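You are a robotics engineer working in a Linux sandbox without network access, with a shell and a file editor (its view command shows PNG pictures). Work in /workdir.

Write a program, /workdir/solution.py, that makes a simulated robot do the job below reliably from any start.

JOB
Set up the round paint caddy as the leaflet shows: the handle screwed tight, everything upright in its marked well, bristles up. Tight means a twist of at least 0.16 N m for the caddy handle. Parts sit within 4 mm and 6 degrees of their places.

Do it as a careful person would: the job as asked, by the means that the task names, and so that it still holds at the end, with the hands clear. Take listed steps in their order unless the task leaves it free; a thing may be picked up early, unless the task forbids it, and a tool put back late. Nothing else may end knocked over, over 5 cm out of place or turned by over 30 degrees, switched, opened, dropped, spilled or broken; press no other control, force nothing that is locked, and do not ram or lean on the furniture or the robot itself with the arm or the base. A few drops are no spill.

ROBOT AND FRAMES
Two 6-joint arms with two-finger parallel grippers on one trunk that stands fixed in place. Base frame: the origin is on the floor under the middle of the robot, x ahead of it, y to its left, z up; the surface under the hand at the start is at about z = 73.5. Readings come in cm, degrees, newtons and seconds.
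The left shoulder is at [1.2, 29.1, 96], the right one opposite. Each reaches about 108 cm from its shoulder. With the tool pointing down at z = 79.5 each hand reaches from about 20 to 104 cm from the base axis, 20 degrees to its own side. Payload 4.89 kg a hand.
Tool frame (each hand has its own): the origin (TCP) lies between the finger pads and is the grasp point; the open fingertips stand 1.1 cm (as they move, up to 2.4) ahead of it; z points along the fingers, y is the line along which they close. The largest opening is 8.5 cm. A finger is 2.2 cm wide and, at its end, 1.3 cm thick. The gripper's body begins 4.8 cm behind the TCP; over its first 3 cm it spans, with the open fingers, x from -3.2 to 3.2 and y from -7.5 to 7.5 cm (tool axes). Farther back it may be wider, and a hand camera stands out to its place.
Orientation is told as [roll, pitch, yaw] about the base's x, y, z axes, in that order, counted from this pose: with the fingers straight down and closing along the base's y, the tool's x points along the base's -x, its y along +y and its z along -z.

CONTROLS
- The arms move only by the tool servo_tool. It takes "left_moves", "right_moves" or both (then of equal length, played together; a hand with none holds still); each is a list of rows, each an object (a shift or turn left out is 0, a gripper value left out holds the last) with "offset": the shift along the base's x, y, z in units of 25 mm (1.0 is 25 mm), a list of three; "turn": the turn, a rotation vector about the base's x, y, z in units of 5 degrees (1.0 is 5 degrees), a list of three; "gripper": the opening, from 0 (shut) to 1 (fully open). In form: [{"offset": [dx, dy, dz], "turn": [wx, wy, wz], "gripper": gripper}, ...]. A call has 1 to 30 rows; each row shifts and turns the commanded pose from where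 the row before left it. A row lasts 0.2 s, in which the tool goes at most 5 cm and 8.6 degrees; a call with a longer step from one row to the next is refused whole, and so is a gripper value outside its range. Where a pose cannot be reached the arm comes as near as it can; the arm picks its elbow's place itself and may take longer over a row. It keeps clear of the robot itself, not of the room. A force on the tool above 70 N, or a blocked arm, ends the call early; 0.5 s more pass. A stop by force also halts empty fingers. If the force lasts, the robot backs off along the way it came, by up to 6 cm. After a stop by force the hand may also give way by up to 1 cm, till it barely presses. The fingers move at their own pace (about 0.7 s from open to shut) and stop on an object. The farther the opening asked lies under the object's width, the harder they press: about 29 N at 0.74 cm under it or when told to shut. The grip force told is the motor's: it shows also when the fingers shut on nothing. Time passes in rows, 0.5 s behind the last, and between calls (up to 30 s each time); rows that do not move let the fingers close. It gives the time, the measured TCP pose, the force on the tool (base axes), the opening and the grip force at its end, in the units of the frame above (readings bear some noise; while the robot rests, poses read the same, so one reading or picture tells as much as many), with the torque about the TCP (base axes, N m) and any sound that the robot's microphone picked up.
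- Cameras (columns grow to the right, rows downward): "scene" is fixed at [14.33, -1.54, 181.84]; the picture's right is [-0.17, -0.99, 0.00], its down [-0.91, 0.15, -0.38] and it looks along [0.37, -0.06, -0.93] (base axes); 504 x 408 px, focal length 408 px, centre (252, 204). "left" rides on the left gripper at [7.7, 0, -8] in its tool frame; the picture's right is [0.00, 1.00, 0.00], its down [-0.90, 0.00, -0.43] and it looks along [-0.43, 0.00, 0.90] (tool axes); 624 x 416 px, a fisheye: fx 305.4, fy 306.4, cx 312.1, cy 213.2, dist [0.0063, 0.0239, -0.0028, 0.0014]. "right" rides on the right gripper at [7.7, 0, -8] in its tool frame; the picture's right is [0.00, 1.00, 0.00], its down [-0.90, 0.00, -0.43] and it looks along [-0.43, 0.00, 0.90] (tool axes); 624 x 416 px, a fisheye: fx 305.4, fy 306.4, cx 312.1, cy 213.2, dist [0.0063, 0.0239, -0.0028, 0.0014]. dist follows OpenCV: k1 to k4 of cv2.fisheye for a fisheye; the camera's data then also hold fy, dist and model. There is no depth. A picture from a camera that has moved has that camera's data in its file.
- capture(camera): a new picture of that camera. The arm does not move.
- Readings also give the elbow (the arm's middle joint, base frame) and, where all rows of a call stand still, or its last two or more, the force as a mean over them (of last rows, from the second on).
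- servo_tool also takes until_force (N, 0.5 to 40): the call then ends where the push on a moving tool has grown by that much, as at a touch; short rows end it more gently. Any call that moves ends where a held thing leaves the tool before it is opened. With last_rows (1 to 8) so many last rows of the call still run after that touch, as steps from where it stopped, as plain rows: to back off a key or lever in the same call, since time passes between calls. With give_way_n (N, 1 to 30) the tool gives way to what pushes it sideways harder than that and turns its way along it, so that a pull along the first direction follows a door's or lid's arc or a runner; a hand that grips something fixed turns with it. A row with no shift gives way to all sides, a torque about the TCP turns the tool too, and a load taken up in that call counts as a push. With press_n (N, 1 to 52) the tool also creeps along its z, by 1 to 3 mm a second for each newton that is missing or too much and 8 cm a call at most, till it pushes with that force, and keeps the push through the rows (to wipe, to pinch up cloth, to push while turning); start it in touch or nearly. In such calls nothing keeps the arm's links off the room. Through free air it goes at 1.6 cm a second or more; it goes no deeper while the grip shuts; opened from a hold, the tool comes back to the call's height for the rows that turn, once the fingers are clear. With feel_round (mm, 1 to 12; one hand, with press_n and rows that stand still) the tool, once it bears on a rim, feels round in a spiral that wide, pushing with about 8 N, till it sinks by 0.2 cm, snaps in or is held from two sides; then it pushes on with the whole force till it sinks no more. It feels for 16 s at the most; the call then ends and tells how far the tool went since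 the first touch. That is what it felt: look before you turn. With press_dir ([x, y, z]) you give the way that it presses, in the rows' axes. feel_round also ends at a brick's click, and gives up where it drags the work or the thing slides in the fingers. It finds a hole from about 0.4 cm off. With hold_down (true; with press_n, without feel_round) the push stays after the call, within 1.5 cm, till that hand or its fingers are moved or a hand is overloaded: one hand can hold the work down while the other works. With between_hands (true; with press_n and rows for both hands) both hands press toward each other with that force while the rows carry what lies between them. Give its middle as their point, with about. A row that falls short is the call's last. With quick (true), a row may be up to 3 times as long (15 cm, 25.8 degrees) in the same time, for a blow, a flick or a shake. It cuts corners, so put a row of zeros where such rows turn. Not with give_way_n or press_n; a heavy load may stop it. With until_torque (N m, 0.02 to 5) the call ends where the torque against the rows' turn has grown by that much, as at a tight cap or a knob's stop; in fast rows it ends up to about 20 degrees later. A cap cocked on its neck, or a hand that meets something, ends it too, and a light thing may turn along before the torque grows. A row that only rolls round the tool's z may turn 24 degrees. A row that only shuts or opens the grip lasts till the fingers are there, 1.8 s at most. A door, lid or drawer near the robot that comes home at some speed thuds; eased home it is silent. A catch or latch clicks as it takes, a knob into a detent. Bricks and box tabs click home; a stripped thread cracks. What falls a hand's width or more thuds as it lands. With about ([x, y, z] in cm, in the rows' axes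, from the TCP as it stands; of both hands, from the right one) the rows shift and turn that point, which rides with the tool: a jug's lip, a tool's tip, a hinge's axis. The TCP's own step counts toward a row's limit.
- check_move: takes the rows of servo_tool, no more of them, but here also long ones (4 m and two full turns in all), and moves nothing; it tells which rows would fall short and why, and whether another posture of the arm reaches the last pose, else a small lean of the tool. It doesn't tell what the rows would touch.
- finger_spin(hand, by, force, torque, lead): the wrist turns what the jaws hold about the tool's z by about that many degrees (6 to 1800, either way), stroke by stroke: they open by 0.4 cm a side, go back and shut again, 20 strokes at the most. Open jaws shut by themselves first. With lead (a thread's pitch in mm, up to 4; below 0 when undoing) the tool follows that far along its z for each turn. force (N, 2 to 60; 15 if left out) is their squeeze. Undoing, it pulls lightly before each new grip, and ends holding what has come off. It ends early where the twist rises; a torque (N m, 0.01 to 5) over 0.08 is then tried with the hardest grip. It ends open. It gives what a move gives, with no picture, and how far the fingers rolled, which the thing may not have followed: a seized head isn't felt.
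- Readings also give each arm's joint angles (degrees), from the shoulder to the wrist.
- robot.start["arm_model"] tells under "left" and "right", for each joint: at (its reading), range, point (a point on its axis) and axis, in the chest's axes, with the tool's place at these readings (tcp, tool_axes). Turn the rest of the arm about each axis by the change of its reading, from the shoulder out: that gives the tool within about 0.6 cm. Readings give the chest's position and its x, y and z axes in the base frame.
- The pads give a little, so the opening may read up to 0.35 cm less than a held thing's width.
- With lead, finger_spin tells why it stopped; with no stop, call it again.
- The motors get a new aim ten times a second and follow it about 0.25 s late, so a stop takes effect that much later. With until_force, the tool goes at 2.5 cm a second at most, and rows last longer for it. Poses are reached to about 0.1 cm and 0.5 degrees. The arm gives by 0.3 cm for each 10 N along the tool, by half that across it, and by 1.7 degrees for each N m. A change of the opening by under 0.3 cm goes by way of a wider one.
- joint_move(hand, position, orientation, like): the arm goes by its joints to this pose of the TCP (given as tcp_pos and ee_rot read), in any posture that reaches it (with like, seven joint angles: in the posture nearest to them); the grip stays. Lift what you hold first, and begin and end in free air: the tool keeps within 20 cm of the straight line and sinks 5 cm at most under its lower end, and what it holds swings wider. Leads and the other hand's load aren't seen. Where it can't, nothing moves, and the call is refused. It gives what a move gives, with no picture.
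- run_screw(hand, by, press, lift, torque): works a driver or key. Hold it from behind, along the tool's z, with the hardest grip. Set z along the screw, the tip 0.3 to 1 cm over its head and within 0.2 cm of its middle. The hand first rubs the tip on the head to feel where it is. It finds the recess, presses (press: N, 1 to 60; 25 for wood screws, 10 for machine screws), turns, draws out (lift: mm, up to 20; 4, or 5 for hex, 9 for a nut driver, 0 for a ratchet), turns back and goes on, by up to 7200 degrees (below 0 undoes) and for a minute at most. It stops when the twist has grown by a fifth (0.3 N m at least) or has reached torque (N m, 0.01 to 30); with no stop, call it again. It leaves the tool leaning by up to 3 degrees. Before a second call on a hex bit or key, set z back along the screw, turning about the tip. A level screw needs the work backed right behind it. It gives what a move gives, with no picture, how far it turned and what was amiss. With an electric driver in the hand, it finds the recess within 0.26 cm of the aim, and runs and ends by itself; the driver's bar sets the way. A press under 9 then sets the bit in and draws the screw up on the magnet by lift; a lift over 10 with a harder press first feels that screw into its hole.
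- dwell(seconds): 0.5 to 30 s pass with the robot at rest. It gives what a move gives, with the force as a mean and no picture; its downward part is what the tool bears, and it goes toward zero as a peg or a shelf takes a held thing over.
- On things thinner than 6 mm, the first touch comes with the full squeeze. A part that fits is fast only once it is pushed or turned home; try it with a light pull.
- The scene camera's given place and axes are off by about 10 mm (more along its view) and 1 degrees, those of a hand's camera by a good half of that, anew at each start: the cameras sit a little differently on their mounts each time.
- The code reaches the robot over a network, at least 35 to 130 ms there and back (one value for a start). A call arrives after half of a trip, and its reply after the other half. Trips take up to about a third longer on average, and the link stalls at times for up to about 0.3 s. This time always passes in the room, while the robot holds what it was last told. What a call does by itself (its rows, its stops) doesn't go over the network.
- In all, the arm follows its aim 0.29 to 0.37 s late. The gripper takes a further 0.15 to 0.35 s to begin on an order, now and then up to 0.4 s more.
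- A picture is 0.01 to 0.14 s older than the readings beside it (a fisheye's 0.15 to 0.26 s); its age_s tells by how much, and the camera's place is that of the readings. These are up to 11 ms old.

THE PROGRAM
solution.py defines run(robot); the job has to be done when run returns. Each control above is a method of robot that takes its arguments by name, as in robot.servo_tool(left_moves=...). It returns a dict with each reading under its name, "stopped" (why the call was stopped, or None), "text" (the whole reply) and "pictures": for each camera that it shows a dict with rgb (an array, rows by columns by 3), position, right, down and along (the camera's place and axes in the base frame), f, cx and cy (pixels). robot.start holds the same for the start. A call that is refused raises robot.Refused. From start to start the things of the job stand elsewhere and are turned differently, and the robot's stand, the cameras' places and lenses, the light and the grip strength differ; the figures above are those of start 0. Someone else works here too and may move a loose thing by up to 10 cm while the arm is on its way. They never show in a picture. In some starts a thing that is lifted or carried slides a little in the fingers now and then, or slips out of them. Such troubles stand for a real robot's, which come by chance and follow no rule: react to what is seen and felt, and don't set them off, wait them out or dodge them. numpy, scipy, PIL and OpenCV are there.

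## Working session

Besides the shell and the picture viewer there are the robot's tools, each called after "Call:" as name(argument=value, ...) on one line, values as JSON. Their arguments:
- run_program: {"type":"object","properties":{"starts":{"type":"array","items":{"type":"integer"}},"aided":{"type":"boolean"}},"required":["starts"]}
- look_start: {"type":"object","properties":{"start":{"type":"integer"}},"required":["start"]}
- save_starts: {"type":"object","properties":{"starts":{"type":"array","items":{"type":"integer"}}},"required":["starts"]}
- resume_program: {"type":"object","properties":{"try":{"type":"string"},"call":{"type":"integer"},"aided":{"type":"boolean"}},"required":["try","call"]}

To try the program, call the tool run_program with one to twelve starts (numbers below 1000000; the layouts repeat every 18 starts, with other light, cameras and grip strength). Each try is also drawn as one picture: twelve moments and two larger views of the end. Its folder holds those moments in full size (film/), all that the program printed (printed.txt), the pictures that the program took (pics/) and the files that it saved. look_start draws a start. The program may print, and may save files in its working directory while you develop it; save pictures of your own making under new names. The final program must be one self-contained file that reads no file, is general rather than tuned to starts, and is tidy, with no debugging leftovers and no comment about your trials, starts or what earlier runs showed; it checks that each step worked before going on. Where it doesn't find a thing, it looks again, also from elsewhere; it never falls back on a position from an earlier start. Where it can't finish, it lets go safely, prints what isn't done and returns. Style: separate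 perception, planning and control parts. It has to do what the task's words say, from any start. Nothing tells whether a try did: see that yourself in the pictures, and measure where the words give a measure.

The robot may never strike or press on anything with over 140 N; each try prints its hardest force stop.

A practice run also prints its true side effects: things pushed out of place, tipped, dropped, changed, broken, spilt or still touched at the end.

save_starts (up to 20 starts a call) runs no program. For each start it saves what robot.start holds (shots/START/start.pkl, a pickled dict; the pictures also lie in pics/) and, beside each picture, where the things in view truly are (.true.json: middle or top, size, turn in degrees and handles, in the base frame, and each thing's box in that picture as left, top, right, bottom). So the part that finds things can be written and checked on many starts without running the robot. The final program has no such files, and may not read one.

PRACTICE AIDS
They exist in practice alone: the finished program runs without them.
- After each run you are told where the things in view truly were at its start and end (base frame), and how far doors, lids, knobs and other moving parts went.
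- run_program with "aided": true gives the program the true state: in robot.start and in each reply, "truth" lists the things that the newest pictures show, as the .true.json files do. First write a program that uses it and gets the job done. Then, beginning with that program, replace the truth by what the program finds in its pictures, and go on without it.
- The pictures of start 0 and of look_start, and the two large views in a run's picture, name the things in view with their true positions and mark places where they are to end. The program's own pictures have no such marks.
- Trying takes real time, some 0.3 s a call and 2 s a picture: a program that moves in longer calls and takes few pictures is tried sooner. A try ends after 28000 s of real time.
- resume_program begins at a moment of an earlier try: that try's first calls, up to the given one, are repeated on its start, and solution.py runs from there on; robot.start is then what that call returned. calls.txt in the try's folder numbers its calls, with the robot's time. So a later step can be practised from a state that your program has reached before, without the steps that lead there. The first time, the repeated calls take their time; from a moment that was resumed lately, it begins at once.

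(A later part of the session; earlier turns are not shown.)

View /workdir/v/a.png

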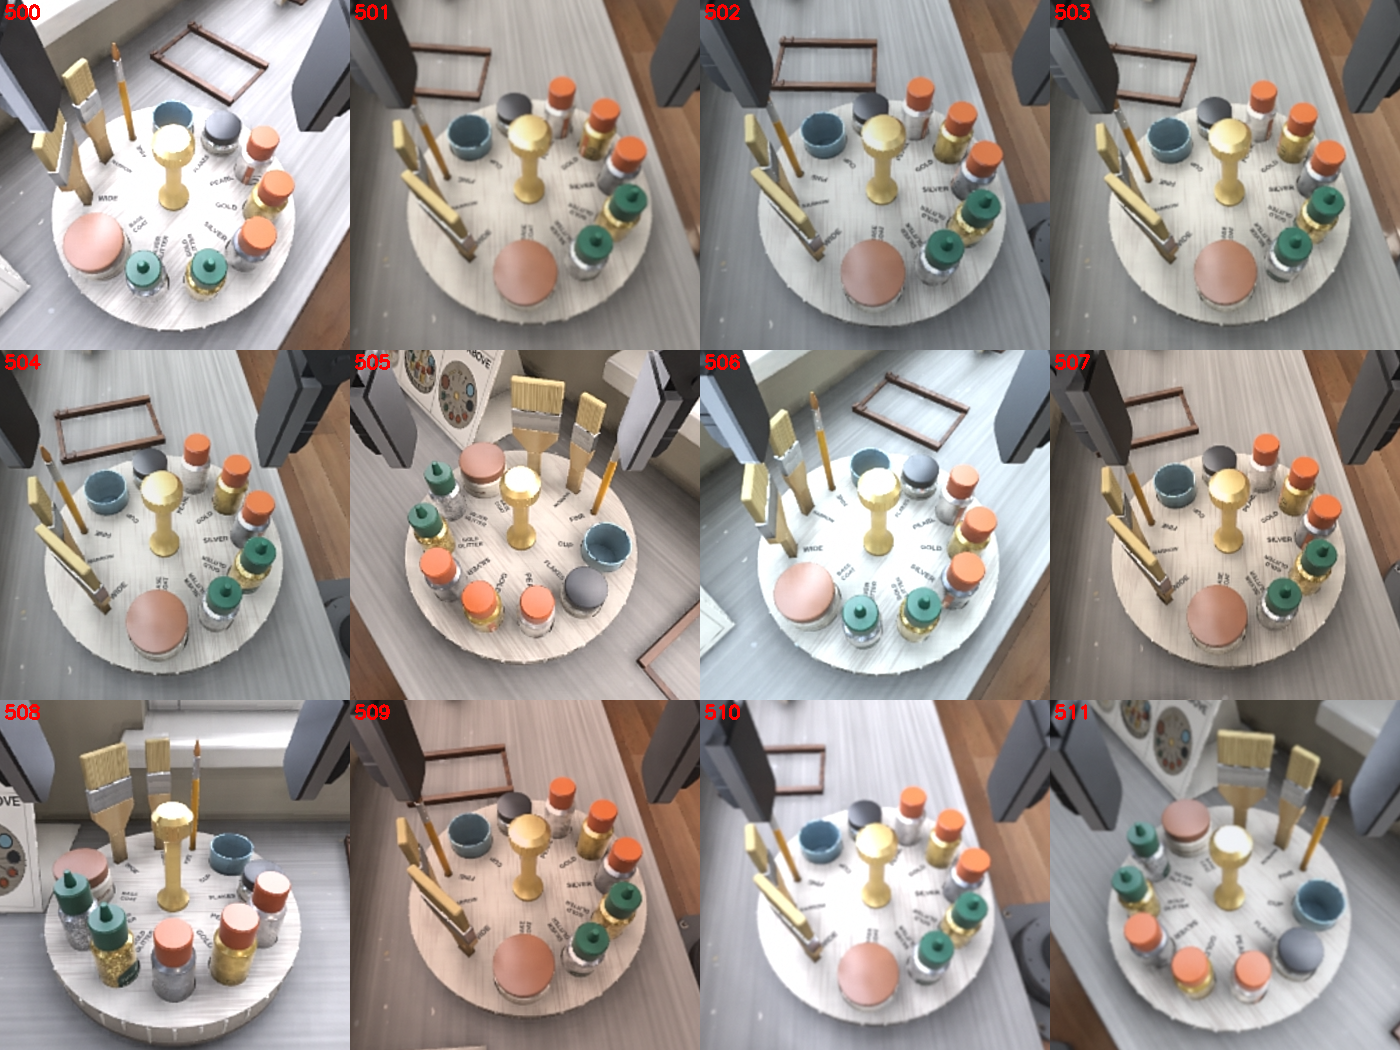

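View /workdir/v/b.png

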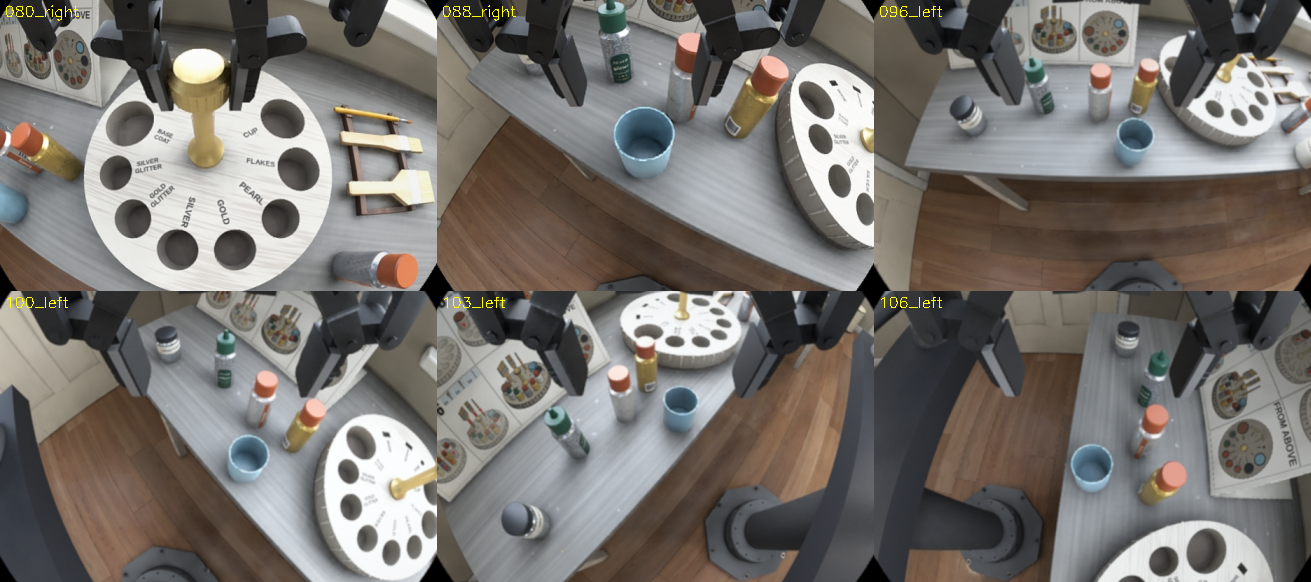

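```bash
cd /workdir && for r in runs/032_start500 runs/033_start511; do cmp solution.py $r/solution.py && echo same as $r; done; python3 -m py_compile solution.py && wc -l solution.py; grep -n "^import\|^from" solution.py; grep -n -i "truth\|pickle\|open(\|start [0-9]\|trial\|debug" solution.py; sed -n 1,22p solution.py; cat runs/03[23]_*/printed.txt | sort | uniq -c
```

```text
same as runs/032_start500
same as runs/033_start511
2353 solution.py
6:from dataclasses import dataclass
7:from functools import cached_property, lru_cache
8:from itertools import combinations, product
10:import cv2
11:import numpy as np
12:from scipy import ndimage
13:from scipy.optimize import least_squares, linear_sum_assignment
14:from scipy.spatial.transform import Rotation
"""Sets up the round paint caddy as its leaflet shows.

Lengths are in cm, angles in degrees, forces in N; places are in the robot's base frame.
Parts of this file: geometry, dimensions, perception, planning, control, the job.
"""
from dataclasses import dataclass
from functools import cached_property, lru_cache
from itertools import combinations, product

import cv2
import numpy as np
from scipy import ndimage
from scipy.optimize import least_squares, linear_sum_assignment
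from scipy.spatial.transform import Rotation


# ======================================================================================
# Geometry
# ======================================================================================

X, Y, Z = np.eye(3)
FINGERS_DOWN = np.diag([-1.0, 1.0, -1.0])
     12 The caddy is set up.
      2 Trying again: the base coat jar slipped out of the fingers.
      1 Trying again: the caddy handle does not go into its place.
      1 Trying again: the fingers did not get hold of the mixing beaker.
      1 Trying again: the gold glitter slipped out of the fingers.
      1 Trying again: the silver glitter slipped out of the fingers.
      2 Trying again: the silver metallic slipped out of the fingers.
```

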